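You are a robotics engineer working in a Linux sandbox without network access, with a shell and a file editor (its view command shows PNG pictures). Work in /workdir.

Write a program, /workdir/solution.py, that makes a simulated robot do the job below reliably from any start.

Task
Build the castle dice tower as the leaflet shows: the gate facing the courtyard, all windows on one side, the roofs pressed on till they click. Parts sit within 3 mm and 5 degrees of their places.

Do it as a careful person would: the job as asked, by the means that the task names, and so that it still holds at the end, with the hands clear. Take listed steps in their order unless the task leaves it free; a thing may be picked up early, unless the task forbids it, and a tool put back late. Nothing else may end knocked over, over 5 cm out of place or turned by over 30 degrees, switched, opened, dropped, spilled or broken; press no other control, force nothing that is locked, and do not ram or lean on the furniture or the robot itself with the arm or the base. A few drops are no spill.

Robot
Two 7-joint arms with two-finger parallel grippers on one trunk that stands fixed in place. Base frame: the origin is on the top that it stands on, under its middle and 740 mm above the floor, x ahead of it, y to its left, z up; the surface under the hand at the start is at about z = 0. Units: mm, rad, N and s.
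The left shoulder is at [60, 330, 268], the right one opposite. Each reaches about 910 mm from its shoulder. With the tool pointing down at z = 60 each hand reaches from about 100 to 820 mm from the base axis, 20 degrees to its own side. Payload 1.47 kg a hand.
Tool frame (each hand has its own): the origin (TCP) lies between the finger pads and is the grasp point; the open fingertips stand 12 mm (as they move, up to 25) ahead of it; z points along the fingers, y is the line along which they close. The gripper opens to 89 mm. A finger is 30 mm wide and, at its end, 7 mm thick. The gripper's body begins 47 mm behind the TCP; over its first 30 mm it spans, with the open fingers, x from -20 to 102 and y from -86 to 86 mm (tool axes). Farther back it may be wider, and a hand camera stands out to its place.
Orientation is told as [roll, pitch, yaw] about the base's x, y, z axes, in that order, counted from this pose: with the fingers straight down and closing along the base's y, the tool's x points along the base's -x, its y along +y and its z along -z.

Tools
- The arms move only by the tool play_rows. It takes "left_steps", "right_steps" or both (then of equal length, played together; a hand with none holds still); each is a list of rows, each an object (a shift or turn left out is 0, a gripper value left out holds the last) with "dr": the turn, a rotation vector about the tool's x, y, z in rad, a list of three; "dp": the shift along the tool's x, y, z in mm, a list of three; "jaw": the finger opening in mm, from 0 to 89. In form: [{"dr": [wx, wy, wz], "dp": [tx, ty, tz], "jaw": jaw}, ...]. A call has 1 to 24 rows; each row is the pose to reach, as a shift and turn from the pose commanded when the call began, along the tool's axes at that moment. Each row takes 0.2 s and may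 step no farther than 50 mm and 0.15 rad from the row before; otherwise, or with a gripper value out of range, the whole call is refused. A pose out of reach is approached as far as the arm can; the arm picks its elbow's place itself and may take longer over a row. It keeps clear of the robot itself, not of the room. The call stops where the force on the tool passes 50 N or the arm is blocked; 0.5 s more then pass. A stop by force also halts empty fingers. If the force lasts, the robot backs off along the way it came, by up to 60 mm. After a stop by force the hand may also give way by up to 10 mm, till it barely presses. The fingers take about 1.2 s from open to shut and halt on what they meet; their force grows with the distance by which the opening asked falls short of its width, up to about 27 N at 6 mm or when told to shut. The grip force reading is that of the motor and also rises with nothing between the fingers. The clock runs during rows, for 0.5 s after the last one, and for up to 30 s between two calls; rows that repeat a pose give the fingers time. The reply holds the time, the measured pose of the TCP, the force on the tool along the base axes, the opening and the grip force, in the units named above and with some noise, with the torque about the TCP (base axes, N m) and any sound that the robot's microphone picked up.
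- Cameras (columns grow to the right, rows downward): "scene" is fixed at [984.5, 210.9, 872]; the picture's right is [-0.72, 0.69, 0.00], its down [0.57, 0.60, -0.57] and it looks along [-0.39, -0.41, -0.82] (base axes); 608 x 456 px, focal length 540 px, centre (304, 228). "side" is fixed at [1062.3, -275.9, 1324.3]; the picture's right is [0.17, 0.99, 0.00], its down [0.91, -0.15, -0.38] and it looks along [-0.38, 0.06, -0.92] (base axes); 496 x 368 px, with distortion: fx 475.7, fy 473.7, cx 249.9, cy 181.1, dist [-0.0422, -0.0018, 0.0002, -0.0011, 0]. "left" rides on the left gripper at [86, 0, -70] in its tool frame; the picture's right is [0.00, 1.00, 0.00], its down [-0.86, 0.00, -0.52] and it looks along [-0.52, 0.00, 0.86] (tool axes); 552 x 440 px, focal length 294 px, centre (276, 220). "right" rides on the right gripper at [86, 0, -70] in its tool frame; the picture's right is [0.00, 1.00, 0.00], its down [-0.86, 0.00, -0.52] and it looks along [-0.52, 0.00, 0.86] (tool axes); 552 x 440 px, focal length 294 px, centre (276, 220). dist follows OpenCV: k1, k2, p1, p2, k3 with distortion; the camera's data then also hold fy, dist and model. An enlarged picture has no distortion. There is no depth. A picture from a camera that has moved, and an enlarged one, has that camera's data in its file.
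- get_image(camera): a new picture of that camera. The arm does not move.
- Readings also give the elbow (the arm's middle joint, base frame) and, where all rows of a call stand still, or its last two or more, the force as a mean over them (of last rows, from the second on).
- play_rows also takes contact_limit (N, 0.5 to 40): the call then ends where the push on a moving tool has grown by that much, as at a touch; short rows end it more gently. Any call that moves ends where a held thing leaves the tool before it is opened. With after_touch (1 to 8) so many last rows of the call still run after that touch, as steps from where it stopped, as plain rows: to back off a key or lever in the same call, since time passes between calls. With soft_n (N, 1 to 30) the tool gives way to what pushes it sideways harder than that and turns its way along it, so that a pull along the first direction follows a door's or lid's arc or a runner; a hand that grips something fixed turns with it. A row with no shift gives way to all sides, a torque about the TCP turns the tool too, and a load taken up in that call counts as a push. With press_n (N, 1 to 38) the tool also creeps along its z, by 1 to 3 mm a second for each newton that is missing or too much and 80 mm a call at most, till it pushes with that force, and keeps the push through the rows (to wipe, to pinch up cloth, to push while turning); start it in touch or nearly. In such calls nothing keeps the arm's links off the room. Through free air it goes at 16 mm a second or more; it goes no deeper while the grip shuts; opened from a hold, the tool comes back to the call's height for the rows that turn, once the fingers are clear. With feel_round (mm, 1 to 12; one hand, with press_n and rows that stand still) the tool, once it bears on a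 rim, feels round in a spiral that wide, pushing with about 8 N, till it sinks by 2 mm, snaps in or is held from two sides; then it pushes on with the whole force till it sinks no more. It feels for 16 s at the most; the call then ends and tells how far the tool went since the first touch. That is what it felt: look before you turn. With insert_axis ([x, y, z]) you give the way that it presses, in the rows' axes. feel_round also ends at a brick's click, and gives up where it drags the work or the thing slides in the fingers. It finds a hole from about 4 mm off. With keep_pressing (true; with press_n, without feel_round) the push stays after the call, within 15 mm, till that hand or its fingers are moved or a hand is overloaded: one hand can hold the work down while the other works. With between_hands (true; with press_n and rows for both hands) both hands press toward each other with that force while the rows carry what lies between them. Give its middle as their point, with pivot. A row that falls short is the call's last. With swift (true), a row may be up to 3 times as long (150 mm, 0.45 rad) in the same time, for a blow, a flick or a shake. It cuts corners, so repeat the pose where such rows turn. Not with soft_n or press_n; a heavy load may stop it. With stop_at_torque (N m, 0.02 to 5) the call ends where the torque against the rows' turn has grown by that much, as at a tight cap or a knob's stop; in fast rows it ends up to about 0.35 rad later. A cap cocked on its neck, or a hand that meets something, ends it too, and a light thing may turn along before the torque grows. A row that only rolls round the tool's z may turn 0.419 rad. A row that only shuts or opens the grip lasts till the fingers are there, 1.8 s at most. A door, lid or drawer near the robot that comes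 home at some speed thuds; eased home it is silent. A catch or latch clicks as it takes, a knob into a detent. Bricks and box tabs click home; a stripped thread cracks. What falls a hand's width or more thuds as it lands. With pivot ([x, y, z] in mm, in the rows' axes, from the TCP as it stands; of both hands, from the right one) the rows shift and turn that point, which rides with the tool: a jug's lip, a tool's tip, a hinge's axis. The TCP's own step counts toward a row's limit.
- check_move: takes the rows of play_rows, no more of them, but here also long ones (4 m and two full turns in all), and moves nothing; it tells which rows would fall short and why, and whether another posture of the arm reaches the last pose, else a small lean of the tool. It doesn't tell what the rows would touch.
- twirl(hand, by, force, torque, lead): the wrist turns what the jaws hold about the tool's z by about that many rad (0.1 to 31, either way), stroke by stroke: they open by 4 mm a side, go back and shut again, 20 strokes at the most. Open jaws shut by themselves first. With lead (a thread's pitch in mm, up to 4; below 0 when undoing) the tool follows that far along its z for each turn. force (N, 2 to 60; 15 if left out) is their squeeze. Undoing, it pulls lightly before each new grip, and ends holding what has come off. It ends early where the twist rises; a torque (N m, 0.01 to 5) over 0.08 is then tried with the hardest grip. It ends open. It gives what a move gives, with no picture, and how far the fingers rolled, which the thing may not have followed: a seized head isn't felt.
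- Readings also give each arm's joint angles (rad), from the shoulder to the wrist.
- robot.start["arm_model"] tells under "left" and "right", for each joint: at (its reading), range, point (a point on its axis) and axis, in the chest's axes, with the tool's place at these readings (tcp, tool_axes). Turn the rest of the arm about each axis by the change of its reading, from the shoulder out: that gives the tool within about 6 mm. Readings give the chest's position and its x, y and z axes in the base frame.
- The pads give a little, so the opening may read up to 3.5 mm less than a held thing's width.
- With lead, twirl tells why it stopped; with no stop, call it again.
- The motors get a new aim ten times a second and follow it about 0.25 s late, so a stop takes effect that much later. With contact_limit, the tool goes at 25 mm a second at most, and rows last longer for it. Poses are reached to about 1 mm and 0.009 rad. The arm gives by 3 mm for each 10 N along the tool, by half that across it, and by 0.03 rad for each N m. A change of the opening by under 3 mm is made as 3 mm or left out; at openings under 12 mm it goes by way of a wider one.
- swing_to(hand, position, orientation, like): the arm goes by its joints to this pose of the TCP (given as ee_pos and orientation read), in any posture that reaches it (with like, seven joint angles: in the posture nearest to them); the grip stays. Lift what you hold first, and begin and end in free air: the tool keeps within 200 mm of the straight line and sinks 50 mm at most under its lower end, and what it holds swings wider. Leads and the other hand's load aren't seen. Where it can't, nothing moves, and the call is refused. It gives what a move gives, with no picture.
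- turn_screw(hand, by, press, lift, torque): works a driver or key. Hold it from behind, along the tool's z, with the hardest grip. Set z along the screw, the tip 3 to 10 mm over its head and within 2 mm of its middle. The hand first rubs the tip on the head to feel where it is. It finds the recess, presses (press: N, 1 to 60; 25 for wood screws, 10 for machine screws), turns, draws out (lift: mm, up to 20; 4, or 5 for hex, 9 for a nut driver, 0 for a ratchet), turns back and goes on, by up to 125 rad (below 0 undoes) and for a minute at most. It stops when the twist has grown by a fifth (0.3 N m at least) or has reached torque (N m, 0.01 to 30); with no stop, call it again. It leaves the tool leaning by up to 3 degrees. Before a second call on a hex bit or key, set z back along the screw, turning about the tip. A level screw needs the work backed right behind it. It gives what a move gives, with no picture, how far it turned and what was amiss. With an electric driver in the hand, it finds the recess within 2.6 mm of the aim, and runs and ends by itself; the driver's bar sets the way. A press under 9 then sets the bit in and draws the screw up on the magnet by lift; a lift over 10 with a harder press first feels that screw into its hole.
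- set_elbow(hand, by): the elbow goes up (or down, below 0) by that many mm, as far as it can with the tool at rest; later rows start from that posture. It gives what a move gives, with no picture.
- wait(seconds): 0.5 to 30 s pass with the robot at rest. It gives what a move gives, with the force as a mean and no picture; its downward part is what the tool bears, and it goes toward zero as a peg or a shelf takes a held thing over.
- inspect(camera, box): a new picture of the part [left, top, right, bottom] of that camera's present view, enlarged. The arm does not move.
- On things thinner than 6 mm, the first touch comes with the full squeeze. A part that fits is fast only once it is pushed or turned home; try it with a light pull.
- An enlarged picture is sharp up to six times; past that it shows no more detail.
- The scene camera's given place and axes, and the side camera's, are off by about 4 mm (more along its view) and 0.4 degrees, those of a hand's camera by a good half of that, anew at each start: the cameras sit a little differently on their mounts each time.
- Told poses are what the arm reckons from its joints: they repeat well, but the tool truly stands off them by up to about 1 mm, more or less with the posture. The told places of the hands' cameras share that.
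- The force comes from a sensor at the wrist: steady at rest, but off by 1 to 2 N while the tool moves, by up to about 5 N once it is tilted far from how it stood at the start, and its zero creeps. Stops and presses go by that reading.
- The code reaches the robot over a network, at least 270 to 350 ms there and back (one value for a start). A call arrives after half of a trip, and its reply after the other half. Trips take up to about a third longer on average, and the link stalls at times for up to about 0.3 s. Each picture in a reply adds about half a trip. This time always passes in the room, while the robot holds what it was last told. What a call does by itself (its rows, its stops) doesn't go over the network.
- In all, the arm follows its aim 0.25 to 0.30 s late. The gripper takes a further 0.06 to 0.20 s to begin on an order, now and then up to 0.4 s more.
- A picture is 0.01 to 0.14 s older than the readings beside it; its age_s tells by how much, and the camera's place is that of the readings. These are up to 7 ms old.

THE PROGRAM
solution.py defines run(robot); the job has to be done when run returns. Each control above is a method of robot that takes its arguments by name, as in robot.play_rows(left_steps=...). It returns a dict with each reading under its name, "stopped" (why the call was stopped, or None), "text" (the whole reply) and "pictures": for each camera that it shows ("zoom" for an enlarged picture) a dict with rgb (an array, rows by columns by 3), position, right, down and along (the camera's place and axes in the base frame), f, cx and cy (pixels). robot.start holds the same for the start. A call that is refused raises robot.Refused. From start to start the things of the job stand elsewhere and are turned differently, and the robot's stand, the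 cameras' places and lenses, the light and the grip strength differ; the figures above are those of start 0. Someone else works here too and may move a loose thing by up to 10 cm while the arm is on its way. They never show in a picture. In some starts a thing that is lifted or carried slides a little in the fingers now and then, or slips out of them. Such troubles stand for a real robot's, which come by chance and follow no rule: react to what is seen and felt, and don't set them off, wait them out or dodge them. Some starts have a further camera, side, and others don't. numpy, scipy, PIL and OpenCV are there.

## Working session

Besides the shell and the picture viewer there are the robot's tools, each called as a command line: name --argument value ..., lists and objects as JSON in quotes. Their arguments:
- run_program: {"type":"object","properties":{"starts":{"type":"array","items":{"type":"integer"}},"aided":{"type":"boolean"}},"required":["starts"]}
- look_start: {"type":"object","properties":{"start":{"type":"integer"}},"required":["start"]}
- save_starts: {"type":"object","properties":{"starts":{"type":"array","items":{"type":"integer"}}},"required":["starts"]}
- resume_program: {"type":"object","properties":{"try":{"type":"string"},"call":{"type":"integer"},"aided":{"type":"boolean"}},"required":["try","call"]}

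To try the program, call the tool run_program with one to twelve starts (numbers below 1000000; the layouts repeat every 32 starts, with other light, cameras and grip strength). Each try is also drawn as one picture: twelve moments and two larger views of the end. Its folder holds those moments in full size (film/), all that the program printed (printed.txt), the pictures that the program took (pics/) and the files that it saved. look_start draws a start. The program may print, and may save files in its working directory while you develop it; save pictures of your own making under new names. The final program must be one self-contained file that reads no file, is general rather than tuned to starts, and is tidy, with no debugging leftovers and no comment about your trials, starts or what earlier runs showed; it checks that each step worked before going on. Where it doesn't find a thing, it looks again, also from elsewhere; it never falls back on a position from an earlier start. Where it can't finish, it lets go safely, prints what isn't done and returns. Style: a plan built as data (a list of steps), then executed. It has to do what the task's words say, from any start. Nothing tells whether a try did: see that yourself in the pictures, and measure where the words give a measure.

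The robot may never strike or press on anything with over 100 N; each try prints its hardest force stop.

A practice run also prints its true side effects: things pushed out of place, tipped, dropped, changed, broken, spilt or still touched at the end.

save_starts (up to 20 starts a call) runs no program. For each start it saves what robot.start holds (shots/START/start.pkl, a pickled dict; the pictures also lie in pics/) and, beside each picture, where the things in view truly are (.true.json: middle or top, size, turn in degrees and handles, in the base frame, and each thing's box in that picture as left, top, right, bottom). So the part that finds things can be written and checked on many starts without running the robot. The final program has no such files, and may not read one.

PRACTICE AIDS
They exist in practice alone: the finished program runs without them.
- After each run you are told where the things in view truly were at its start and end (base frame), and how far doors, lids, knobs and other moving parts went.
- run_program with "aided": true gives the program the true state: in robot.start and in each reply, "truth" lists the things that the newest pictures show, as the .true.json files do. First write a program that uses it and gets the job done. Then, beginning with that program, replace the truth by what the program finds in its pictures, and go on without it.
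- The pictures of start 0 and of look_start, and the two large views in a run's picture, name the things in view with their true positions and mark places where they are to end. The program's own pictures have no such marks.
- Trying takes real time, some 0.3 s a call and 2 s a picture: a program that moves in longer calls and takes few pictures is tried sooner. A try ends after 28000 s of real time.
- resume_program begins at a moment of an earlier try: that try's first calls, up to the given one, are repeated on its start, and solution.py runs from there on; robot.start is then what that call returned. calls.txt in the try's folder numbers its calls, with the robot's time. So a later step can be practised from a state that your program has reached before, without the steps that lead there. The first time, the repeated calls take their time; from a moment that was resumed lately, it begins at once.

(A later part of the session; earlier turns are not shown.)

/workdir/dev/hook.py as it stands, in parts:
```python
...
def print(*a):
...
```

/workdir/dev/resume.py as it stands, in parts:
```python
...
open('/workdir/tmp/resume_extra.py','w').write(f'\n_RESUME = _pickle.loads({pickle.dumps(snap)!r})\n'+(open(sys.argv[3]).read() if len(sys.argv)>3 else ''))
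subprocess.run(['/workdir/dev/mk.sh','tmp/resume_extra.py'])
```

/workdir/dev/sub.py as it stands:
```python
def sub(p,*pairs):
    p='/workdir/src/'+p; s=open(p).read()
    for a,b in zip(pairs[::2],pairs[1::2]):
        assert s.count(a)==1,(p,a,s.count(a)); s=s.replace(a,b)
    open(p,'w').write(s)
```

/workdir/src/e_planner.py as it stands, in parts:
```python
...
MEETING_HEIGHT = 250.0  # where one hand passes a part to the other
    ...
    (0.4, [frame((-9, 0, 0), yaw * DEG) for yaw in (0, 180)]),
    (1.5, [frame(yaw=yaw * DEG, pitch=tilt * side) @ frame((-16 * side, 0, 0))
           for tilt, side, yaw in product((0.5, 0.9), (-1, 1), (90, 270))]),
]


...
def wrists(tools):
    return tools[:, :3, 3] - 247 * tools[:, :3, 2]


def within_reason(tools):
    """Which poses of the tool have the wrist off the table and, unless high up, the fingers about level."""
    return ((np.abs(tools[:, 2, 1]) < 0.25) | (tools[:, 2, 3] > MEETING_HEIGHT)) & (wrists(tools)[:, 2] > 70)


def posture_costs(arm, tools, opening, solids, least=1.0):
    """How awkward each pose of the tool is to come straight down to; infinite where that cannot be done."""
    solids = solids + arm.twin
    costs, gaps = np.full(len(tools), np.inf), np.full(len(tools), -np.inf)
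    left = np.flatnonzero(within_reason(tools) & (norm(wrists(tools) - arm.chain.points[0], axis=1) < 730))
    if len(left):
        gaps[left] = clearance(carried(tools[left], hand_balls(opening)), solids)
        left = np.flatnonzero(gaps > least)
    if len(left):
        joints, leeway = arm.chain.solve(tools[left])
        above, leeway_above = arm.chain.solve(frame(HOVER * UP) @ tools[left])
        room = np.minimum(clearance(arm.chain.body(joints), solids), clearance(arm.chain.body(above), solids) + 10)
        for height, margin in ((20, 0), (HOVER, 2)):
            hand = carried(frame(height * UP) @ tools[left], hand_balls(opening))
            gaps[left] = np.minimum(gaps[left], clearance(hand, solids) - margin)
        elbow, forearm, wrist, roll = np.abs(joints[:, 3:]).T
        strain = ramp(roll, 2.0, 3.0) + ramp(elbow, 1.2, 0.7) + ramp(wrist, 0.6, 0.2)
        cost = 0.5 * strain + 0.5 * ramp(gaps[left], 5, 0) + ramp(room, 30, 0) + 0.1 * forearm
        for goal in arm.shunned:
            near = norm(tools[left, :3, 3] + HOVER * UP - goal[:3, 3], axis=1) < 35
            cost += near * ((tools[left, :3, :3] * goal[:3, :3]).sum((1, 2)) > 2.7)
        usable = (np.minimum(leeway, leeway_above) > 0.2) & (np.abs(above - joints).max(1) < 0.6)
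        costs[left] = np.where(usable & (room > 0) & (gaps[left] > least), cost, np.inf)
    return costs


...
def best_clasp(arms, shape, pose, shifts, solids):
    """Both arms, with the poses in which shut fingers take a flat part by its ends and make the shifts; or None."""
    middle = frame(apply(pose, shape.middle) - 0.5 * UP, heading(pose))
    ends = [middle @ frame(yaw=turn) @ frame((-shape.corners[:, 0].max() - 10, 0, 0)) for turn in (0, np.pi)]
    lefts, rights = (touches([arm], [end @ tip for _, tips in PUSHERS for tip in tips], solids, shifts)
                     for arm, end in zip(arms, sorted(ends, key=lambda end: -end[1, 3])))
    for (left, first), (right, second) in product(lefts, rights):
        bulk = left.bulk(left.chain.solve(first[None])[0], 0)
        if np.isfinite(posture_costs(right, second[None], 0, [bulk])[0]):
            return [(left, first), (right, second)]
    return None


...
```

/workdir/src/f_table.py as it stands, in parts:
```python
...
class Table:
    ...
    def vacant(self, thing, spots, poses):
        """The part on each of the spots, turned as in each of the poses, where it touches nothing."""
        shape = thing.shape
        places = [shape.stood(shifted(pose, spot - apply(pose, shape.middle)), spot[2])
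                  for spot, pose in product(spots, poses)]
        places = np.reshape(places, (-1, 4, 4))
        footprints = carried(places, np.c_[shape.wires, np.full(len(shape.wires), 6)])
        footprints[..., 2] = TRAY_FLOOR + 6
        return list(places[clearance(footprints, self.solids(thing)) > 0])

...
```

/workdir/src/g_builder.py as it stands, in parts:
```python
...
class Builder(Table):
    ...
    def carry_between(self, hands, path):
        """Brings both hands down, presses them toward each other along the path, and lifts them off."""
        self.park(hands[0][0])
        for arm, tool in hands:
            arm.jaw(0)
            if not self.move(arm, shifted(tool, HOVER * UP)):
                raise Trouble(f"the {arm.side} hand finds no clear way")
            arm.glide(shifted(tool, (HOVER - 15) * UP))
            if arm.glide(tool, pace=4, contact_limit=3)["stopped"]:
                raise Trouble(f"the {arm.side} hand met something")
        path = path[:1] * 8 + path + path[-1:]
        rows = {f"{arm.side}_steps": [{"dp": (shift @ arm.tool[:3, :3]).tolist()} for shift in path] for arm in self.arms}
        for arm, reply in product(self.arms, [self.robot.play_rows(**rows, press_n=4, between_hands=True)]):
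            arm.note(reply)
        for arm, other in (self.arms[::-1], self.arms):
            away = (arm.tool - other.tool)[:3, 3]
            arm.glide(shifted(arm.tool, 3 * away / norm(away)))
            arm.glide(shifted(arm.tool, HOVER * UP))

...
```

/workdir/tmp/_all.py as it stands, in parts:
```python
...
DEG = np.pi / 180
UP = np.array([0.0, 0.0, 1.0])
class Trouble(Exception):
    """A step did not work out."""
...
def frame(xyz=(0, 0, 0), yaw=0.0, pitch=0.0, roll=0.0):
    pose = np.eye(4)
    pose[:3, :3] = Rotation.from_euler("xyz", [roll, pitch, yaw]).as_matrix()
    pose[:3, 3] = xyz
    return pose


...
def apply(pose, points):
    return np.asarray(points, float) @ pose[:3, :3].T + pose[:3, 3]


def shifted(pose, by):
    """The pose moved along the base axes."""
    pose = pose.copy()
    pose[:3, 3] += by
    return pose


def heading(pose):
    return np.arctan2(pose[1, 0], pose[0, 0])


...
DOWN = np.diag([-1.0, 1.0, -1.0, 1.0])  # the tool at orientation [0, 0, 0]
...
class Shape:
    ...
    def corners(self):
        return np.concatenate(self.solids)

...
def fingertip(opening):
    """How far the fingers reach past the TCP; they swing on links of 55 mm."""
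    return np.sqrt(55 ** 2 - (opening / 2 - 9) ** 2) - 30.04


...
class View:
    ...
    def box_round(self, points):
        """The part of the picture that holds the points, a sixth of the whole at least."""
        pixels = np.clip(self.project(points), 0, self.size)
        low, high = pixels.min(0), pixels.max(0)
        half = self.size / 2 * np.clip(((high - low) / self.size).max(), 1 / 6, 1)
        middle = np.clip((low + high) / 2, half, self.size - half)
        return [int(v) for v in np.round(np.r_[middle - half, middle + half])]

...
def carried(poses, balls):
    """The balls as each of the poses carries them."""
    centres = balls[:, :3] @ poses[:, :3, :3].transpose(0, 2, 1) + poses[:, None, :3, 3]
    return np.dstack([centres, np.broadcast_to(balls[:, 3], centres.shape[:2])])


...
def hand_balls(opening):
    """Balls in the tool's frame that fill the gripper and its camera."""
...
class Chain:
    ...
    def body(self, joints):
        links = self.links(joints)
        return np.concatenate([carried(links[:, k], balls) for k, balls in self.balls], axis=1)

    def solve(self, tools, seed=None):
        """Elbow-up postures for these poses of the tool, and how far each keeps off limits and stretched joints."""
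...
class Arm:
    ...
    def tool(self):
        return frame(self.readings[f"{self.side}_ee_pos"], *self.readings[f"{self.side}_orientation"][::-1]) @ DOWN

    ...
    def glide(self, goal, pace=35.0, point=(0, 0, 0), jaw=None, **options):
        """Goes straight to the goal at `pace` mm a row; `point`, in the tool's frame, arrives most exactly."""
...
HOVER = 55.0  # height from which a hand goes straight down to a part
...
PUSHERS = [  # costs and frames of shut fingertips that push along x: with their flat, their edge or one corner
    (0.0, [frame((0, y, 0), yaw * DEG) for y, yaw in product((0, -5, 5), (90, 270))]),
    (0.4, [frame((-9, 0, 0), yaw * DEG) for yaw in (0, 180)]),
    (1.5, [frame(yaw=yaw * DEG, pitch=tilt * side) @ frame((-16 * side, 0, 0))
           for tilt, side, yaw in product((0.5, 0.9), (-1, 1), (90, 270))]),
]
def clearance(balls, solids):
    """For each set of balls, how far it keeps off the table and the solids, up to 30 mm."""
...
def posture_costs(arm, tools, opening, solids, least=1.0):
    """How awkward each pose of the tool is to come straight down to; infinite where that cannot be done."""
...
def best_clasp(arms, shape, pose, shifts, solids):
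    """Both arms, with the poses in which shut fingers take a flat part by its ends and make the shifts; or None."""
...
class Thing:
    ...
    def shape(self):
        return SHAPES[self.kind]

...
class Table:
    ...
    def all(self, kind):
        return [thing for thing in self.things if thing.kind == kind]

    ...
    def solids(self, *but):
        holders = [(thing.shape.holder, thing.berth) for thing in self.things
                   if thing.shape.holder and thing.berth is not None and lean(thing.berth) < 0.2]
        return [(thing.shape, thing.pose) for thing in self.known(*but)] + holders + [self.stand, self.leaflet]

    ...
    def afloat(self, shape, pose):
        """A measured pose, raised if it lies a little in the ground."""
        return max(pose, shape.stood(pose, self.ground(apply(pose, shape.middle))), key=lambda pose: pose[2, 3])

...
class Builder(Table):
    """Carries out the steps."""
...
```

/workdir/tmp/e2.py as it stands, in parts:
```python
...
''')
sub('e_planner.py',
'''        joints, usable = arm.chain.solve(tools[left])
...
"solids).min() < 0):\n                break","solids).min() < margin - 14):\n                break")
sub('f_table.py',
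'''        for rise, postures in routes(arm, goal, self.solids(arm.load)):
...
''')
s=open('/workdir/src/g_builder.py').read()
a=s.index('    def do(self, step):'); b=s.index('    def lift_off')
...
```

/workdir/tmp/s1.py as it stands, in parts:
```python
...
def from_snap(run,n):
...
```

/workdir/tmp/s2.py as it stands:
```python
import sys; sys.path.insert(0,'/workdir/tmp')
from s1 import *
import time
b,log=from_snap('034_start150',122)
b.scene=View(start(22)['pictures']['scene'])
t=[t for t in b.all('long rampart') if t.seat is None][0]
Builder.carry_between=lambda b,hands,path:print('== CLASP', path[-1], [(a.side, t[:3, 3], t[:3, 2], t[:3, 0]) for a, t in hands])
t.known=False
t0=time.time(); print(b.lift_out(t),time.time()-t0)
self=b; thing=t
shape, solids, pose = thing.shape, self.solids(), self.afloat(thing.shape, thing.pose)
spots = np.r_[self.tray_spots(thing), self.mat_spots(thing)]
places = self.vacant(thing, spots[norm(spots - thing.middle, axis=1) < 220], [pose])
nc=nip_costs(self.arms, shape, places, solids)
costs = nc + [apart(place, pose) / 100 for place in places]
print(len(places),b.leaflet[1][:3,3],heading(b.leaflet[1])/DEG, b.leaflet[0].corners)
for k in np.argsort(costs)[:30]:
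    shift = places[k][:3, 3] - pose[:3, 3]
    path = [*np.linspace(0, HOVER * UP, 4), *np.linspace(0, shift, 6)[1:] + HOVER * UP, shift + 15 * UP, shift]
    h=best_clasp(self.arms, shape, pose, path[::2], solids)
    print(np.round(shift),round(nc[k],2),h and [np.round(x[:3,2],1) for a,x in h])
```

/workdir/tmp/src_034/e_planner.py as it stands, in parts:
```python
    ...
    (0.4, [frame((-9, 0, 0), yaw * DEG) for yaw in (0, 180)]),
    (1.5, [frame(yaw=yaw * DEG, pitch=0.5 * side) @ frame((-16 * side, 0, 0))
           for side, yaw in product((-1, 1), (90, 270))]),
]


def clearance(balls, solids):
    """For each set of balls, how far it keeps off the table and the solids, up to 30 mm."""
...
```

```bash
cd /workdir && cat > tmp/s3.py <<'EOF'
import sys; sys.path.insert(0,'/workdir/tmp')
from s1 import *
b,log=from_snap('034_start150',122)
t=[t for t in b.all('long rampart') if t.seat is None][0]
pose=b.afloat(t.shape,t.pose); shape=t.shape; solids=b.solids(t)
middle = frame(apply(pose, shape.middle) - 0.5 * UP, heading(pose))
ends = sorted([middle @ frame(yaw=turn) @ frame((-shape.corners[:, 0].max() - 10, 0, 0)) for turn in (0, np.pi)],key=lambda e:-e[1,3])
for shift in [(0,0,0),(-28,-133,-4),(-28,-133,8),(-13,-163,-4),(-15,120,0),(-15,120,8),(-46,122,8),(-197,14,0)]:
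  print(shift)
  for arm,end in zip(b.arms,ends):
    tools=frame(shift)@np.array([end @ tip for _, tips in PUSHERS for tip in tips]) @ DOWN @ frame((0, 0, -fingertip(0)))
    j,l=arm.chain.solve(tools)
    print('  ',arm.side,np.round(posture_costs(arm,tools,0,solids),1)[4:])
    print('     ',np.round(clearance(carried(tools,hand_balls(0)),solids))[4:],np.round(clearance(arm.chain.body(j),solids+arm.twin))[4:],np.round(l,1)[4:])
EOF
OMP_NUM_THREADS=1 python tmp/s3.py
```

```text
(0, 0, 0)
   left [0.8 0.3 0.3 0.3 inf inf inf inf inf inf inf 1. ]
      [  2.   2.   2.   2.   2.   2.   2.   2. -17. -14.   2.   2.] [30. 30. 30. 30. 30.  9.  9. 30. 30.  5.  5. 30.] [ 0.2  0.7  0.8  0.8  0.2 -1.  -1.   0.2  0.3 -1.  -1.   0.3]
   right [inf inf inf inf inf 0.6 0.6 inf inf inf 0.8 inf]
      [  2.   2.  -4.  -4.   2.   2.   2.   2. -14. -18.   2.   2.] [ -4.  -3.  -4.  -4. -64.  30.  30. -64. -68.  30.  30. -68.] [ 0.6  0.4  0.6  0.6 -1.   0.3  0.3 -1.  -1.   0.4  0.4 -1. ]
(-28, -133, -4)
   left [inf inf inf inf inf inf inf inf inf inf inf inf]
      [ -4.  -4.  -3.  -3.  -4.  -3.  -3.  -4. -24. -18.  -3.  -3.] [30. 30. 30. 30. 30.  8.  8. 30. 30.  5.  5. 30.] [ 0.4  0.4  0.5  0.5  0.3 -1.  -1.   0.3  0.4 -1.  -1.   0.4]
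   right [inf inf inf inf inf inf inf inf inf inf inf inf]
      [ -6.  -6.   0.   0.  -3.  -9.   2.  -3. -18. -32.  -8.   1.] [ 30.  30.  30.  30. -59.  30.  30. -57. -71.  26.  26. -71.] [ 0.7  0.2  0.8  0.8 -1.   0.1  0.1 -1.  -1.   0.4  0.4 -1. ]
(-28, -133, 8)
   left [0.6 0.3 0.3 0.2 0.4 inf inf 0.4 inf inf inf 0.6]
      [  4.   4.   4.   4.   4.   4.   4.   4. -16.  -6.   4.   4.] [30. 30. 30. 30. 30. 10. 10. 30. 30.  7.  7. 30.] [ 0.4  0.4  0.5  0.5  0.4 -1.  -1.   0.4  0.4 -1.  -1.   0.4]
   right [inf inf 0.  0.  inf inf inf inf inf inf 0.9 inf]
      [  0.   0.   6.   6.   4.   3.   8.   4.  -6. -26.   4.   7.] [ 30.  30.  30.  30. -65.  30.  30. -65. -70.  30.  30. -70.] [ 0.8  0.2  0.8  0.8 -1.   0.1  0.1 -1.  -1.   0.4  0.4 -1. ]
(-13, -163, -4)
   left [inf inf inf inf 0.6 inf inf 0.5 inf inf inf 0.7]
      [  2.   2.   1.   1.   2.   2.   2.   2. -18. -18.   2.   2.] [30. 30. 30. 30. 30.  8.  8. 30. 30.  6.  6. 30.] [-0.2 -0.2  0.2  0.2  0.4 -1.  -1.   0.4  0.4 -1.  -1.   0.4]
   right [0.3 inf 0.3 0.3 inf inf inf inf inf inf inf inf]
      [  2.   2.   2.   2.   2.  -1.   2.   2. -18. -32.   1.   2.] [ 30.  30.  30.  30. -68.  30.  30. -68. -70.  30.  30. -70.] [ 0.8  0.2  0.8  0.8 -1.   0.1  0.1 -1.  -1.   0.3  0.3 -1. ]
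(-15, 120, 0)
   left [inf inf inf inf inf inf inf inf inf inf inf inf]
      [ -4.  -4.  -4.  -4.  -3.  -3.  -3.  -3. -18. -14.  -3.  -3.] [30. 30. 30. 30. 30. 30. 30. 30. 17.  3.  3. 17.] [ 0.1  0.8  0.8  0.8  0.  -1.  -1.   0.  -0.  -1.  -1.   0.7]
   right [inf inf inf inf inf inf inf inf inf inf inf inf]
      [ -4.  -4.  -4.  -4.  -3.  -3.  -3.  -3. -14. -17.  -3.  -3.] [-53. -45. -43. -40. -57.  11.  11. -57. -62.  20.  20. -62.] [-1.  -1.  -1.  -1.  -1.   0.5  0.5 -1.  -1.   0.5  0.5 -1. ]
(-15, 120, 8)
   left [inf 0.1 0.1 0.1 inf inf inf inf inf inf inf inf]
      [  4.   4.   4.   4.   4.   4.   4.   4. -16.  -6.   4.   4.] [30. 30. 30. 30. 30. 17. 30. 30. 25.  5.  5. 25.] [ 0.1  0.8  0.8  0.8  0.  -1.  -1.   0.  -0.  -1.  -1.   0.7]
   right [inf inf inf inf inf 0.8 0.8 inf inf inf 0.6 inf]
      [ 4.  4.  4.  4.  4.  4.  4.  4. -6. -9.  4.  4.] [-37. -36. -37. -49. -57.  13.  13. -57. -61.  22.  22. -61.] [-1.  -1.  -1.  -1.  -1.   0.5  0.5 -1.  -1.   0.5  0.5 -1. ]
(-46, 122, 8)
   left [inf 0.1 0.1 0.1 inf 0.4 inf inf inf inf inf inf]
      [  4.   4.   4.   4.   4.   4.   4.   4. -16.  -6.   4.   4.] [30. 30. 30. 30. 30. 30. 30. 30. 30.  5.  5. 30.] [ 0.1  0.7  0.7  0.7 -0.   0.4  0.  -0.  -0.  -1.  -1.   0.7]
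   right [inf inf inf inf inf 0.3 0.3 inf inf inf 0.2 inf]
      [ 5.  5. 10. 10. 10.  9. 10. 10. -6. -9.  8. 10.] [-11. -10. -10. -10. -56.  24.  24. -56. -61.  30.  30. -61.] [ 0.3  0.3  0.3  0.3 -1.   0.5  0.5 -1.  -1.   0.5  0.5 -1. ]
(-197, 14, 0)
   left [inf inf inf inf inf inf inf inf inf inf inf inf]
      [ -8.  -8. -10. -10.  -9.  -4.  -4.  -9. -14. -19.  -2.  -4.] [30. 30. 30. 30. 30. 30. 30. 30. 25. 30. 30. 25.] [0.4 0.5 0.5 0.5 0.1 1.2 0.2 0.1 0.5 0.5 0.2 0.3]
   right [0.3 0.5 inf inf 0.3 0.7 0.7 0.6 inf inf inf inf]
      [  2.   2.  -4.  -4.   2.   2.   2.   2. -17. -14.   2.   2.] [ 30.  30.  30.  30.  30.  30.  30.  30. -38. -17. -17. -38.] [0.6 0.6 0.6 0.6 1.  0.3 0.3 0.4 0.1 0.6 0.5 0.1]
```

```bash
cd /workdir && cat > tmp/e.py <<'EOF'
import sys; sys.path.insert(0,'/workdir/dev')
from sub import sub
sub('g_builder.py',
'''            path = [*np.linspace(0, HOVER * UP, 4), *np.linspace(0, shift, 6)[1:] + HOVER * UP, shift + 15 * UP, shift]
            hands = best_clasp(self.arms, shape, pose, path[::2], solids)
''','''            across = np.linspace(0, shift, 7) + HOVER * UP
            path = [0 * UP, 8 * UP, 28 * UP, *across, shift + 25 * UP, shift + 10 * UP]
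            hands = best_clasp(self.arms, shape, pose, path[:1] + path[3::2], solids)
''')
EOF
python tmp/e.py; python dev/resume.py 034_start150 122 && OMP_NUM_THREADS=1 python tmp/s2.py | head -12
```

```text
== CLASP [-15.12 120.16  10.  ] [('left', array([679.68,  95.92,  30.16]), array([ 0.,  0., -1.]), array([ 1.  , -0.03,  0.  ])), ('right', array([673.96, -19.47,  34.86]), array([ 0.48, -0.01, -0.88]), array([ 0.88, -0.02,  0.48]))]
True 0.7235260009765625
28 [ 345.75 -171.6     0.  ] 3.28112661460753 [[  -0. -211.    0.]
 [-151. -211.  262.]
 [  -0.  211.    0.]
 [-151.  211.  262.]
 [-300. -211.    0.]
 [-300.  211.    0.]]
[-15. 120.   0.] 0.11 None
[ -28. -133.   -4.] 0.2 None
[   2. -148.   -4.] 0.16 None
[-46. 122.   0.] 0.38 None
```

resume_program --try "034_start150" --call 122

```text
start 150: the program ran to its end; ended at 1021 s after 339 calls; force stops 0; side effects: none; picture: runs/035_start150/film.png
truly, at the start (base frame, mm): castle courtyard middle [522.0, -186.0, 7.0], turned 170.0 degrees; grey gatehouse middle [497.0, -435.0, 34.0], turned 84.0 degrees; beige storey middle [605.0, -566.0, 28.0], turned 84.0 degrees; purple storey middle [616.0, -447.0, 28.0], turned 84.0 degrees; battlement crown middle [485.0, -554.0, 24.0], turned 84.0 degrees; long rampart middle [650.0, 45.0, 21.0], turned 87.0 degrees; long rampart middle [595.0, 48.0, 21.0], turned 87.0 degrees; short rampart middle [657.0, 165.0, 21.0], turned 177.0 degrees; corner pillar middle [462.0, 6.0, 26.0], turned 87.0 degrees; red pennant middle [470.0, 131.0, 30.0], turned 87.0 degrees; corner pillar middle [465.0, 61.0, 26.0], turned 87.0 degrees; yellow pennant middle [473.0, 196.0, 30.0], turned 87.0 degrees; blue turret roof middle [530.0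, 7.0, 17.0], turned 87.0 degrees; blue turret roof middle [508.0, 73.0, 11.0], turned 159.0 degrees; blue turret roof middle [577.0, 141.0, 11.0], turned 166.0 degrees; blue turret roof middle [540.0, 172.0, 17.0], turned 87.0 degrees
truly, at the end (base frame, mm): castle courtyard middle [522.0, -185.0, 7.0], turned 170.0 degrees; grey gatehouse middle [585.0, -196.0, 38.0], turned 170.0 degrees; beige storey middle [586.0, -196.0, 86.0], turned 170.0 degrees; purple storey middle [586.0, -197.0, 128.0], turned 170.0 degrees; battlement crown middle [585.0, -197.0, 166.0], turned 80.0 degrees; long rampart middle [497.0, -217.0, 25.0], turned -10.0 degrees; long rampart middle [509.0, -147.0, 25.0], turned -10.0 degrees; short rampart middle [442.0, -171.0, 25.0], turned -10.0 degrees; corner pillar middle [436.0, -207.0, 30.0], turned 171.0 degrees; red pennant middle [438.0, -133.0, 64.0], turned 171.0 degrees; corner pillar middle [448.0, -135.0, 30.0], turned 80.0 degrees; yellow pennant middle [426.0, -204.0, 64.0], turned 170.0 degrees; blue turret roof middle [603.0, -222.0, 193.0], turned -34.0 degrees; blue turret roof middle [568.0, -171.0, 193.0], turned 106.0 degrees; blue turret roof middle [560.0, -214.0, 193.0], turned -131.0 degrees; blue turret roof middle [611.0, -179.0, 193.0], turned 65.0 degrees
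fetch: no grip suited the long rampart where it lay
fetch: no grip suited the long rampart where it lay
The castle is built.
peak MB 337 cpu 85
```

```bash
cd /workdir && head -90 runs/035_start150/dev.txt | grep -v "is_gone" | cut -c1-230
```

```text
   snapshot 122
== long rampart NO WAY w0 from [656.11  38.79   6.44] h88.4 l90.0 (1s)
== CLASP [-15.12 120.16  10.  ] [('left', array([679.68,  95.92,  30.16]), array([ 0.,  0., -1.]), array([ 1.  , -0.03,  0.  ])), ('right', array([673.96, -19.47,  34.86]), array([ 0.48, -0.01, -0.88]), array([ 0.88, -0.02,  0.48]
    #123 t295 r swing move<park n1  p[ 331.  -499.   329.9] F[ 0.5 -0.7  0.3] o88.8  
    #124 t296 l play_ jaw<carry_between n1  p[329.8 499.6 329.8] F[ 0.1  0.1 -0.1] o0.0  
    #125 t299 l swing move<carry_between n1  p[679.5  97.1  85. ] F[ 0.  -0.1 -0.1] o0.0  
    #126 t302 l play_ carry_between<lift_out n3  p[679.4  94.8  70.1] F[ 0.   0.1 -0.3] o0.0  
    #127 t305 l play_ carry_between<lift_out n13 {'contact_limit': 3} p[679.8  95.6  30.4] F[ 0.3 -0.2  0. ] o0.0  
    #128 t308 r play_ jaw<carry_between n1  p[ 329.9 -500.3  329.5] F[ 0.3 -0.6  0.5] o0.0  
    #129 t312 r swing move<carry_between n1  p[674.  -19.8  89.7] F[0.4 0.4 0.8] o0.0  
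    #130 t315 r play_ carry_between<lift_out n3  p[674.4 -19.5  75.6] F[0.2 0.6 1.1] o0.0  
    #131 t318 r play_ carry_between<lift_out n13 {'contact_limit': 3} p[673.7 -19.5  34. ] F[0.3 0.7 1.2] o0.0  
    #132 t323 l play_ carry_between<lift_out n21 {'press_n': 4} p[665.2 209.8  40. ] F[ 1.7  4.5 -0.7] o0.0  
    #133 t325 r play_ carry_between<lift_out n3  p[659.  108.3  42.7] F[-0.1 -2.2  1.7] o0.0  
    #134 t327 r play_ carry_between<lift_out n4  p[657.9 109.3  96.9] F[-2.2  0.  -0.3] o0.0  
    #135 t328 l play_ carry_between<lift_out n3  p[664.3 208.1  38.4] F[ 0.2  0.  -0.5] o0.0  
    #136 t330 l play_ carry_between<lift_out n4  p[664.6 208.8  93.8] F[-0.3  1.2  0.1] o0.0  
fetch: no grip suited the long rampart where it lay
    #137 t332 l play_ move<park n5  p[664.4 208.4 194. ] F[ 0.1  0.2 -0.4] o0.0  
    #138 t334 l swing move<park n1  p[330.  500.3 329.6] F[ 0.1  0.  -0.1] o0.0  
    #139 t337 r swing move<travel n1  p[ 558.5 -164.3  286. ] F[ 0.7 -0.9  0.5] o0.0  
    #140 t339 r play_ jaw<hover_over n1  p[ 558.1 -163.4  284.7] F[ 0.5 -0.6  0.7] o88.4  
    #142 look 0 check
      follow courtyard q0.97 d[-0.24  0.62 -0.17] r[-0.   -0.    0.11]
    #143 t344 r swing move<travel n1  p[660.3  30.7 290.8] F[ 0.2 -0.4  0.7] o88.4  
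    #145 look 1 overview
      candidates long rampart q0.33 d[-2.4  -4.93  0.05] r[ 0.03 -0.   -0.54]
      search long rampart 4s 0.89@685,39L 0.73@651,40L 0.42@682,49 0.42@696,40 0.41@655,46 0.43@745,-84L
      <genexpr> long rampart q0.89 d[-0.01  0.12 -0.02] r[-0.02  0.01 -0.  ]
      <genexpr> long rampart q0.65 d[-1.17 -0.08 -0.29] r[-0.    1.59  0.3 ]
      seen long rampart [684.91  38.83   6.43] h-92.6 l90.0
   snapshot 145
== long rampart NO WAY w0 from [684.91  38.83   6.43] h-92.6 l90.0 (0s)
== CLASP [ -22.93 -134.59    6.  ] [('left', array([670.92, 106.27,  30.16]), array([ 0.,  0., -1.]), array([0.04, 1.  , 0.  ])), ('right', array([656.33, -17.7 ,  33.53]), array([ 0.78, -0.04, -0.62]), array([ 0.62, -0.03,  0.78]
    #146 t354 r swing move<park n1  p[ 329.2 -499.9  329.9] F[ 0.4 -0.3  0.4] o88.4  
    #147 t355 l play_ jaw<carry_between n1  p[330.6 500.1 329.7] F[ 0.2  0.  -0.4] o0.0  
    #148 t359 l swing move<carry_between n1  p[671.1 106.8  85.2] F[ 0.2  0.1 -0.1] o0.0  
    #149 t361 l play_ carry_between<lift_out n3  p[670.2 105.   70. ] F[ 0.1  0.1 -0.1] o0.0  
    #150 t364 l play_ carry_between<lift_out n13 {'contact_limit': 3} p[671.1 106.6  29.8] F[ 0.1  0.1 -0.1] o0.0  
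    #151 t366 r play_ jaw<carry_between n1  p[ 330.1 -499.7  330. ] F[ 0.5 -0.4  0.8] o0.0  
    #152 t370 r swing move<carry_between n1  p[ 553.8 -466.1  319.5] F[2.1 1.1 0.4] o0.0  
    #153 t373 r swing move<carry_between n1  p[655.9 -17.4  88.9] F[0.8 1.7 1.2] o0.0  
    #154 t375 r play_ carry_between<lift_out n3  p[656.9 -17.7  73.1] F[0.7 1.7 1.1] o0.0  
    #155 t379 r play_ carry_between<lift_out n12 {'contact_limit': 3} p[656.6 -17.7  33.8] F[0.6 1.4 1.5] o0.0  
    #156 t384 l play_ carry_between<lift_out n21 {'press_n': 4} p[649.7 -35.6  41.1] F[0.5 1.4 5.9] o0.0  
    #157 t386 r play_ carry_between<lift_out n3  p[ 634.2 -148.1   39.6] F[0.4 1.9 1.4] o0.0  
    #158 t387 r play_ carry_between<lift_out n4  p[ 634.9 -148.4   94.3] F[0.8 1.5 1.1] o0.0  
    #159 t389 l play_ carry_between<lift_out n3  p[649.6 -35.7  41.1] F[-0.1 -0.8  6.6] o0.0  
    #160 t390 l play_ carry_between<lift_out n4  p[647.8 -32.4  89.8] F[ 0.   0.  -0.5] o0.0  
fetch: no grip suited the long rampart where it lay
    #161 t395 l swing move<park n1  p[329.9 500.2 329.8] F[0.1 0.1 0. ] o0.0  
    #161 REFUSED swing_to it found no way there; nothing moved
    #162 t398 r swing move<travel n1  p[ 677.1 -244.3  233.3] F[1.3 1.8 0.8] o0.0  
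    #163 t400 r swing move<travel n1  p[ 558.1 -164.2  285. ] F[ 0.5 -0.1  0.4] o0.0  
    #164 t402 r play_ jaw<hover_over n1  p[ 558.1 -164.7  285.1] F[ 0.5 -0.5  0.8] o88.8  
    #166 look 2 check
      follow courtyard q0.97 d[ 0.36 -0.    0.17] r[ 0.    0.   -0.03]
    #167 t408 r swing move<travel n1  p[655.   30.6 290.2] F[ 0.2 -0.2  0.9] o88.8  
    #169 look 3 overview
      candidates long rampart q0.00 d[-2.24 -4.15 -0.07] r[ 0.03 -0.01 -0.52]
      search long rampart 4s 0.66@614,-65L 0.65@614,-65L 0.63@648,-59L 0.57@650,-51 0.46@745,-18L 0.38@743,-127
    #170 look 4 take_stock
      take_stock long rampart q0.43 d[-0.23 -0.07  0.29] r[-0.07  0.18  0.07]
      search long rampart 4s 0.43@614,-65L 0.34@650,-33 0.31@651,-53 0.34@648,-60L 0.34@615,-82L 0.28@651,-74
      take_stock long rampart q0.81 d[2.69 4.38 1.29] r[-2.45 -2.2   8.91]
      seen long rampart [616.24 -60.87   9.89] h91.3 l87.7
   snapshot 170
== long rampart HAND left c0.8 tilt 9>90 w34 from [616.24 -60.87   9.89] h91.3 l87.7 to [430. 120. 255.] h0.0 l0.0 (5s)
== long rampart HAND right c0.0 tilt 0>0 w4.5 from [430. 120. 255.] h180.0 l0.0 to [ 497.47 -217.89    7.59] h169.9 l0.1 (5s)
    #171 t431 r swing move<park n1  p[ 331.  -499.4  330.1] F[ 0.3 -0.3  0.8] o88.8  
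    #172 t435 l swing move<travel n1  p[632.7 -25.9  96.7] F[-0.2  0.2 -0.8] o0.0  
    #174 look 5 sight
      sight long rampart q0.87 d[ 1.02 -0.76 -0.22] r[-0.01 -0.03  0.46]
      search long rampart 2s 0.45@651,-59L 0.44@616,-59L 0.37@644,-54 0.35@650,-44L 0.35@615,-46L 0.26@640,-57
```

```bash
cd /workdir && grep -n "TRAY_FLOOR =" src/*.py; grep -n "def fingers_shape" -A16 src/b_shapes.py; cat > tmp/e.py <<'EOF'
import sys; sys.path.insert(0,'/workdir/dev')
from sub import sub
sub('e_planner.py',
'''           for tilt, side, yaw in product((0.5, 0.9), (-1, 1), (90, 270))]),
]
''','''           for side, yaw in product((-1, 1), (90, 270))]),
]
CLASPS = [frame((-9, 0, 0), yaw, roll=roll) @ frame((0, 7 * np.sign(roll), 0))  # the same for their edge, leaning aside
          for yaw, roll in product((0, np.pi), np.arange(-3, 4) / 4)]
''',
'pitch=tilt * side','pitch=0.5 * side',
'''def within_reason(tools):
    """Which poses of the tool have the wrist off the table and, unless high up, the fingers about level."""
    return ((np.abs(tools[:, 2, 1]) < 0.25) | (tools[:, 2, 3] > MEETING_HEIGHT)) & (wrists(tools)[:, 2] > 70)
''','''def within_reason(tools, shut=False):
    """Which poses of the tool have the wrist off the table and, unless shut or high up, the fingers about level."""
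    return (shut | (np.abs(tools[:, 2, 1]) < 0.25) | (tools[:, 2, 3] > MEETING_HEIGHT)) & (wrists(tools)[:, 2] > 70)
''',
'''    left = np.flatnonzero(within_reason(tools) & (norm(wrists(tools) - arm.chain.points[0], axis=1) < 730))
''','''    left = np.flatnonzero(within_reason(tools, opening == 0) & (norm(wrists(tools) - arm.chain.points[0], axis=1) < 730))
''',
'''middle = frame(apply(pose, shape.middle) - 0.5 * UP, heading(pose))''','''middle = frame(apply(pose, shape.middle) - 1.2 * UP, heading(pose))''',
'''[end @ tip for _, tips in PUSHERS for tip in tips], solids, shifts)
''','''end @ np.array(CLASPS), solids, shifts)
''')
EOF
python tmp/e.py; cat > tmp/xc.py <<'EOF'

def _shot(b, p, name):
    pic = b.robot.inspect(camera='scene', box=b.scene.box_round(np.array([p + d for d in product((-70, 70), (-70, 70), (-20, 70))])))['pictures']['zoom']
    cv2.imwrite(name + '.png', pic['rgb'][..., ::-1])


_carry = Builder.carry_between


def _carry_test(self, hands, path):
    r = self.robot
    real = r._r.play_rows
    mid = (hands[0][1] + hands[1][1])[:3, 3] / 2

    class P:
        def __getattr__(s, name):
            return getattr(r, name)

        def play_rows(s, **k):
            if 'between_hands' not in k:
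                return r.play_rows(**k)
            _shot(self, mid, 'c0')
            last = {side: np.zeros(3) for side in ('left', 'right')}
            for i, (a, b) in enumerate(((0, 8), (8, 11), (11, 15), (15, 24))):
                kk = dict(k, keep_pressing=True)
                for side in last:
                    rows = k[side + '_steps'][a:b]
                    kk[side + '_steps'] = [{'dp': (np.array(x['dp']) - last[side]).tolist()} for x in rows + rows[-1:]]
                    last[side] = np.array(rows[-1]['dp'])
                rep = r.play_rows(**kk)
                print('   ', rep['left_ee_pos'], rep['right_ee_pos'], rep['left_wrist_force'], rep['right_wrist_force'], rep['stopped'])
                _shot(self, mid + path[min(max(b - 8, 0), len(path) - 1)], f'c{i + 1}')
            return rep
    self.robot = P()
    _carry(self, hands, path)
    self.robot = r
    raise SystemError('done')


Builder.carry_between = _carry_test
_run2 = run


def run(robot):
    try:
        _run2(robot)
    except SystemError:
        pass
EOF
python dev/resume.py 034_start150 122 tmp/xc.py && OMP_NUM_THREADS=1 python tmp/s2.py 2>&1| head -2
```

```text
src/b_shapes.py:150:TRAY_FLOOR = 4.0
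337:def fingers_shape(opening):
338-    """The fingers and knuckles, in the tool's frame."""
339-    shape, y, z = Shape(), opening / 2, fingertip(opening)
340-    for side in (-1, 1):
341-        shape.block(-16, 16, side * y, side * (y + 7), z - 39, z)
342-        shape.block(-10, 10, side * y, side * (y + 14), z - 50, z - 12)
343-        shape.block(-19, 19, side * (y + 3), side * (y + 32), -75, z - 39)
344-    return shape
345-
346-
347-def pads_shape(opening):
348-    """The sharp edges of the finger pads, in the tool's frame."""
349-    shape, y, z = Shape(), opening / 2, fingertip(opening)
350-    shape.block(-1, 1, -1, 1, -1, 1)
351-    lines = [[(-10, y, z - 0.55), (10, y, z - 0.55)], [(-9, y, z - 37.74), (9, y, z - 37.74)],
352-             [(16, y + 6.83, z - 11), (16, y + 6.83, z - 2)]]
353-    lines += [[(x, y, z - 32), (x, y, z - 5)] for x in (-14.53, 14.53)]
False 4.5539703369140625
28 [ 345.75 -171.6     0.  ] 3.28112661460753 [[  -0. -211.    0.]
```

resume_program --try "034_start150" --call 122

```text
start 150: the program ran to its end; ended at 420 s after 54 calls; force stops 0; side effects: none; picture: runs/036_start150/film.png
truly, at the start (base frame, mm): castle courtyard middle [522.0, -186.0, 7.0], turned 170.0 degrees; grey gatehouse middle [497.0, -435.0, 34.0], turned 84.0 degrees; beige storey middle [605.0, -566.0, 28.0], turned 84.0 degrees; purple storey middle [616.0, -447.0, 28.0], turned 84.0 degrees; battlement crown middle [485.0, -554.0, 24.0], turned 84.0 degrees; long rampart middle [650.0, 45.0, 21.0], turned 87.0 degrees; long rampart middle [595.0, 48.0, 21.0], turned 87.0 degrees; short rampart middle [657.0, 165.0, 21.0], turned 177.0 degrees; corner pillar middle [462.0, 6.0, 26.0], turned 87.0 degrees; red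 pennant middle [470.0, 131.0, 30.0], turned 87.0 degrees; corner pillar middle [465.0, 61.0, 26.0], turned 87.0 degrees; yellow pennant middle [473.0, 196.0, 30.0], turned 87.0 degrees; blue turret roof middle [530.0, 7.0, 17.0], turned 87.0 degrees; blue turret roof middle [508.0, 73.0, 11.0], turned 159.0 degrees; blue turret roof middle [577.0, 141.0, 11.0], turned 166.0 degrees; blue turret roof middle [540.0, 172.0, 17.0], turned 87.0 degrees
truly, at the end (base frame, mm): castle courtyard middle [522.0, -185.0, 7.0], turned 170.0 degrees; grey gatehouse middle [497.0, -435.0, 34.0], turned 84.0 degrees; beige storey middle [605.0, -566.0, 28.0], turned 84.0 degrees; purple storey middle [616.0, -447.0, 28.0], turned 84.0 degrees; battlement crown middle [485.0, -554.0, 24.0], turned 84.0 degrees; long rampart middle [658.0, 153.0, 14.0], turned 89.0 degrees; long rampart middle [509.0, -147.0, 25.0], turned -10.0 degrees; short rampart middle [442.0, -171.0, 25.0], turned -10.0 degrees; corner pillar middle [436.0, -207.0, 30.0], turned 171.0 degrees; red pennant middle [469.0, 132.0, 29.0], turned 87.0 degrees; corner pillar middle [448.0, -135.0, 30.0], turned 80.0 degrees; yellow pennant middle [473.0, 197.0, 29.0], turned 87.0 degrees; blue turret roof middle [530.0, 7.0, 17.0], turned 87.0 degrees; blue turret roof middle [507.0, 73.0, 11.0], turned 159.0 degrees; blue turret roof middle [576.0, 141.0, 11.0], turned 166.0 degrees; blue turret roof middle [539.0, 172.0, 17.0], turned 87.0 degrees
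fetch: no grip suited the long rampart where it lay
fetch: no grip suited the long rampart where it lay
peak MB 216 cpu 28
```

```bash
cd /workdir && grep -v "is_gone\|travel\|park" runs/036_start150/dev.txt | cut -c1-250; python - <<'EOF'
import cv2,numpy as np
ims=[cv2.resize(cv2.imread(f'/workdir/runs/036_start150/c{i}.png'),(480,400)) for i in range(5)]
cv2.imwrite('/workdir/tmp/a.png',np.vstack([np.hstack(ims[:3]),np.hstack(ims[3:]+[ims[0]*0])]))
EOF
```

```text
   snapshot 122
== long rampart NO WAY w0 from [656.11  38.79   6.44] h88.4 l90.0 (1s)
== PUSH [ 1.64 59.98  0.  ] from [671.53 -19.41  29.92] tilt 0
    #126 t306 l play_ push<free n3  p[671.6 -19.4  68.5] F[ 0.1  0.  -0.1] o0.0  
    #127 t309 l play_ push<free n12 {'contact_limit': 3} p[671.5 -19.1  29.7] F[ 0.   0.1 -0.2] o0.0  
    #128 t312 l play_ push<free n18 {'contact_limit': 2} p[673.   -0.2  32.3] F[ 0.3 -0.1  1.2] o0.0  stopped in row 7 (left hand): the force on the tool changed by as much as was asked; the c
    #129 t313 l play_ push<free n3  p[672.   -3.1  29.4] F[ 0.1  0.1 -0.2] o0.0  
    #130 t315 l play_ push<free n4  p[671.9  -2.8  85. ] F[ 0.2  0.  -0.1] o0.0  
fetch: no grip suited the long rampart where it lay
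    #134 look 0 check
      follow courtyard q0.94 d[0.42 0.8  0.31] r[-0.   -0.    0.03]
    #137 look 1 overview
      candidates long rampart q0.33 d[ 4.35 -4.77 -0.03] r[ 0.03 -0.   -0.16]
      search long rampart 4s 0.94@685,53L 0.88@657,53L 0.75@651,54L 0.49@743,-19L 0.42@677,55 0.44@745,-52L
      <genexpr> long rampart q0.94 d[ 0.   -0.08  0.01] r[-0.02  0.    0.  ]
      <genexpr> long rampart q0.66 d[ 0.06 -0.46  0.39] r[ 0.   -0.36 -0.07]
      seen long rampart [685.03  52.51   6.43] h-91.8 l90.0
   snapshot 137
== long rampart NO WAY w0 from [685.03  52.51   6.43] h-91.8 l90.0 (1s)
== PUSH [ 0.93 29.99  0.  ] from [671.25  -4.84  29.92] tilt 0
    #140 t345 l play_ push<free n3  p[672.5  -4.7  71.3] F[ 0.1  0.  -0.1] o0.0  
    #141 t349 l play_ push<free n13 {'contact_limit': 3} p[671.4  -4.6  30.1] F[ 0.1 -0.1 -0.2] o0.0  
    #142 t351 l play_ push<free n11 {'contact_limit': 2} p[672.3   9.1  32.9] F[-1.   1.1  3.1] o0.0  stopped in row 6 (left hand): the force on the tool changed by as much as was asked; the c
    #143 t352 l play_ push<free n3  p[672.1   6.8  29.6] F[ 0.   0.2 -0.3] o0.0  
    #144 t354 l play_ push<free n4  p[671.4   6.2  84.8] F[ 0.2  0.1 -0.1] o0.0  
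fetch: no grip suited the long rampart where it lay
    #148 look 2 check
      follow courtyard q0.97 d[-0.2  -0.25 -0.15] r[ 0.    0.   -0.03]
    #151 look 3 overview
      candidates long rampart q0.00 d[-1.96  0.37  0.09] r[-0.01 -0.   -0.18]
      search long rampart 4s 0.87@685,62L 0.85@656,63L 0.83@656,63L 0.77@692,61L 0.56@692,46L 0.52@657,44L
    #152 look 4 take_stock
      take_stock long rampart q0.66 d[ 0.23 -0.73 -1.26] r[-0.    0.72  0.04]
      candidates long rampart q0.04 d[2.38 0.04 0.96] r[ 0.01  0.02 -0.15]
      search long rampart 3s 0.92@658,62L 0.91@658,62L 0.61@692,61L 0.60@658,56L 0.55@692,61L 0.41@656,67
      seen long rampart [657.71  62.04   6.56] h88.0 l90.1
   snapshot 152
== long rampart NO WAY w0 from [657.71  62.04   6.56] h88.0 l90.1 (0s)
== CLASP [-16.71  97.02  10.  ] [('left', array([676.98, 128.17,  29.56]), array([ 0.,  0., -1.]), array([0.03, 1.  , 0.  ])), ('right', array([666.95,  -5.06,  29.96]), array([ 0.48, -0.02, -0.88]), array([-0.03, -1.  ,  0.  ]))]
    #154 t379 l play_ jaw<carry_between n1  p[330.1 500.1 330.1] F[ 0.1  0.  -0.1] o0.0  
    #155 t383 l swing move<carry_between n1  p[676.8 128.3  84.3] F[ 0.2  0.2 -0.2] o0.0  
    #156 t384 l play_ carry_between<_carry_test n3  p[676.9 128.4  69.4] F[-0.1  0.  -0.2] o0.0  
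    #157 t388 l play_ carry_between<_carry_test n12 {'contact_limit': 3} p[677.2 127.9  29.4] F[ 0.   0.2 -0.1] o0.0  
    #158 t391 r play_ jaw<carry_between n1  p[ 330.  -499.9  330. ] F[ 0.4 -0.2  0.7] o0.0  
    #159 t395 r swing move<carry_between n1  p[667.1  -4.  114.6] F[0.6 0.5 1.3] o0.0  
    #160 t397 r play_ move<carry_between n3  p[667.1  -6.2  85.5] F[0.5 0.9 0.9] o0.0  
    #161 t399 r play_ carry_between<_carry_test n3  p[666.8  -5.2  69.2] F[0.7 0.6 1.1] o0.0  
    #162 t402 r play_ carry_between<_carry_test n12 {'contact_limit': 3} p[667.   -5.2  29.7] F[0.4 0.7 1.1] o0.0  
    #164 t405 l play_ play_rows<carry_between n9 {'press_n': 4} p[677.2 124.9  29.3] F[-0.4  4.3  0.4] o0.0  
    [677.2, 124.9, 29.3] [668.7, -2.1, 29.7] [-0.4, 4.3, 0.4] [-0.5, -3.7, 2.1] None
    #166 t408 l play_ play_rows<carry_between n4 {'press_n': 4} p[677.2 124.8  57.5] F[-0.1  4.2 -0.4] o0.0  
    [677.2, 124.8, 57.5] [668.4, -2.0, 56.6] [-0.1, 4.2, -0.4] [0.3, -3.4, 0.8] None
    #168 t410 l play_ play_rows<carry_between n5 {'press_n': 4} p[669.3 174.   84.3] F[-0.1  3.2 -0.4] o0.0  
    [669.3, 174.0, 84.3] [660.0, 47.0, 84.2] [-0.1, 3.2, -0.4] [0.5, -2.6, 1.1] None
    #170 t413 l play_ play_rows<carry_between n7 {'press_n': 4} p[661.  223.4  39.1] F[-0.3  4.7 -0.4] o0.0  
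    [661.0, 223.4, 39.1] [651.4, 96.1, 37.6] [-0.3, 4.7, -0.4] [0.5, -4.2, 0.9] None
    #172 t415 r play_ carry_between<_carry_test n3  p[650.8  95.1  38.2] F[ 0.5 -2.9  0.8] o0.0  
    #173 t417 r play_ carry_between<_carry_test n4  p[649.8  96.2  94.2] F[0.5 0.5 0.9] o0.0  
    #174 t418 l play_ carry_between<_carry_test n3  p[659.9 217.2  38.2] F[0.2 0.2 0.1] o0.0  
    #175 t420 l play_ carry_between<_carry_test n4  p[659.6 217.3  93.4] F[ 0.   0.2 -0.2] o0.0  
peak MB 216 cpu 28
```

View /workdir/tmp/a.png

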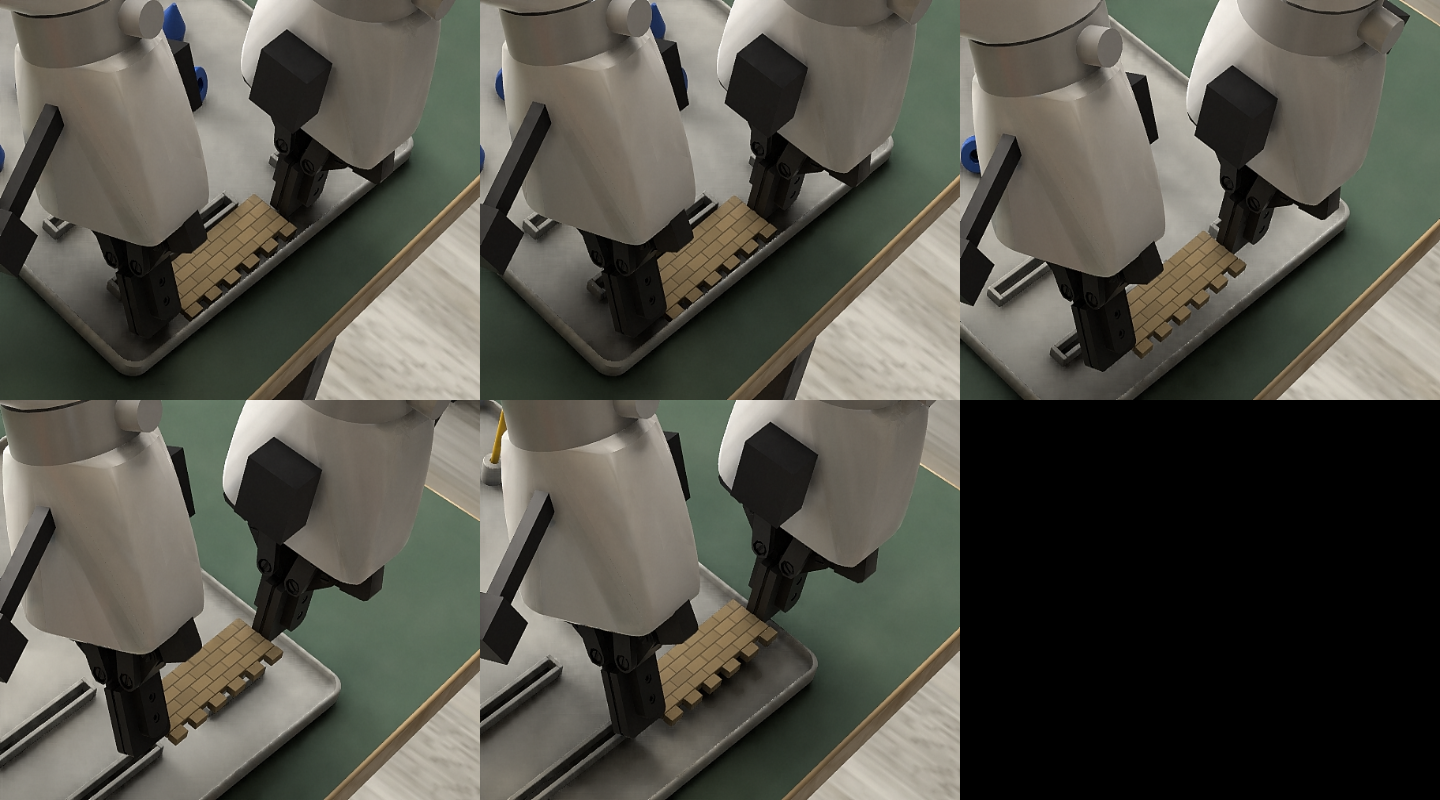

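```bash
cd /workdir && cat > tmp/e.py <<'EOF'
import sys; sys.path.insert(0,'/workdir/dev')
from sub import sub
sub('e_planner.py',
'''CLASPS = [frame((-9, 0, 0), yaw, roll=roll) @ frame((0, 7 * np.sign(roll), 0))  # the same for their edge, leaning aside
          for yaw, roll in product((0, np.pi), np.arange(-3, 4) / 4)]
''','''CLASPS = np.array([  # frames of shut fingertips that press along x, with their edge or their flat, leaning aside
    frame(roll=roll) @ frame((7 - along, aside * np.sign(roll), 0), (yaw + turn) * DEG)
    for (yaw, along, aside), turn, roll in product(((0, 16, 7), (90, 7, 16)), (0, 180), np.arange(-3, 4) / 4)])
''',
'end @ np.array(CLASPS)','end @ CLASPS',
'''    left = np.flatnonzero(within_reason(tools, opening == 0) & (norm(wrists(tools) - arm.chain.points[0], axis=1) < 730))
''','''    in_reach = norm(wrists(tools) - arm.chain.points[0], axis=1) < 730
    left = np.flatnonzero(within_reason(tools, opening == 0) & in_reach)
''','- 1.2 * UP, heading','- 0.5 * UP, heading')
sub('f_table.py',
'''        footprints = carried(places, np.c_[shape.wires, np.full(len(shape.wires), 6)])
''','''        points = np.concatenate([shape.middle + share * (shape.wires - shape.middle) for share in (1, 0.6, 0.2)])
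        footprints = carried(places, np.c_[points, np.full(len(points), 6)])
''')
sub('g_builder.py',
'''            if arm.glide(tool, pace=4, contact_limit=3)["stopped"]:
                raise Trouble(f"the {arm.side} hand met something")
''','''            arm.glide(shifted(tool, 4 * UP), pace=4, contact_limit=3)
            arm.glide(shifted(tool, -5 * UP), pace=1, contact_limit=1.5)
            if arm.tool[2, 3] > tool[2, 3] + 1:
                raise Trouble(f"the {arm.side} hand met something")
            arm.glide(shifted(arm.tool, UP))
''','3 * away / norm','5 * away / norm')
EOF
python tmp/e.py; python dev/resume.py 034_start150 122 tmp/xc.py && OMP_NUM_THREADS=1 python tmp/s2.py 2>&1| head -2
```

```text
== CLASP [-46.01 121.94  10.  ] [('left', array([674.93, 105.05,  30.16]), array([ 0.,  0., -1.]), array([0.03, 1.  , 0.  ])), ('right', array([673.96, -19.47,  34.86]), array([ 0.48, -0.01, -0.88]), array([ 0.88, -0.02,  0.48]))]
True 1.3457436561584473
```

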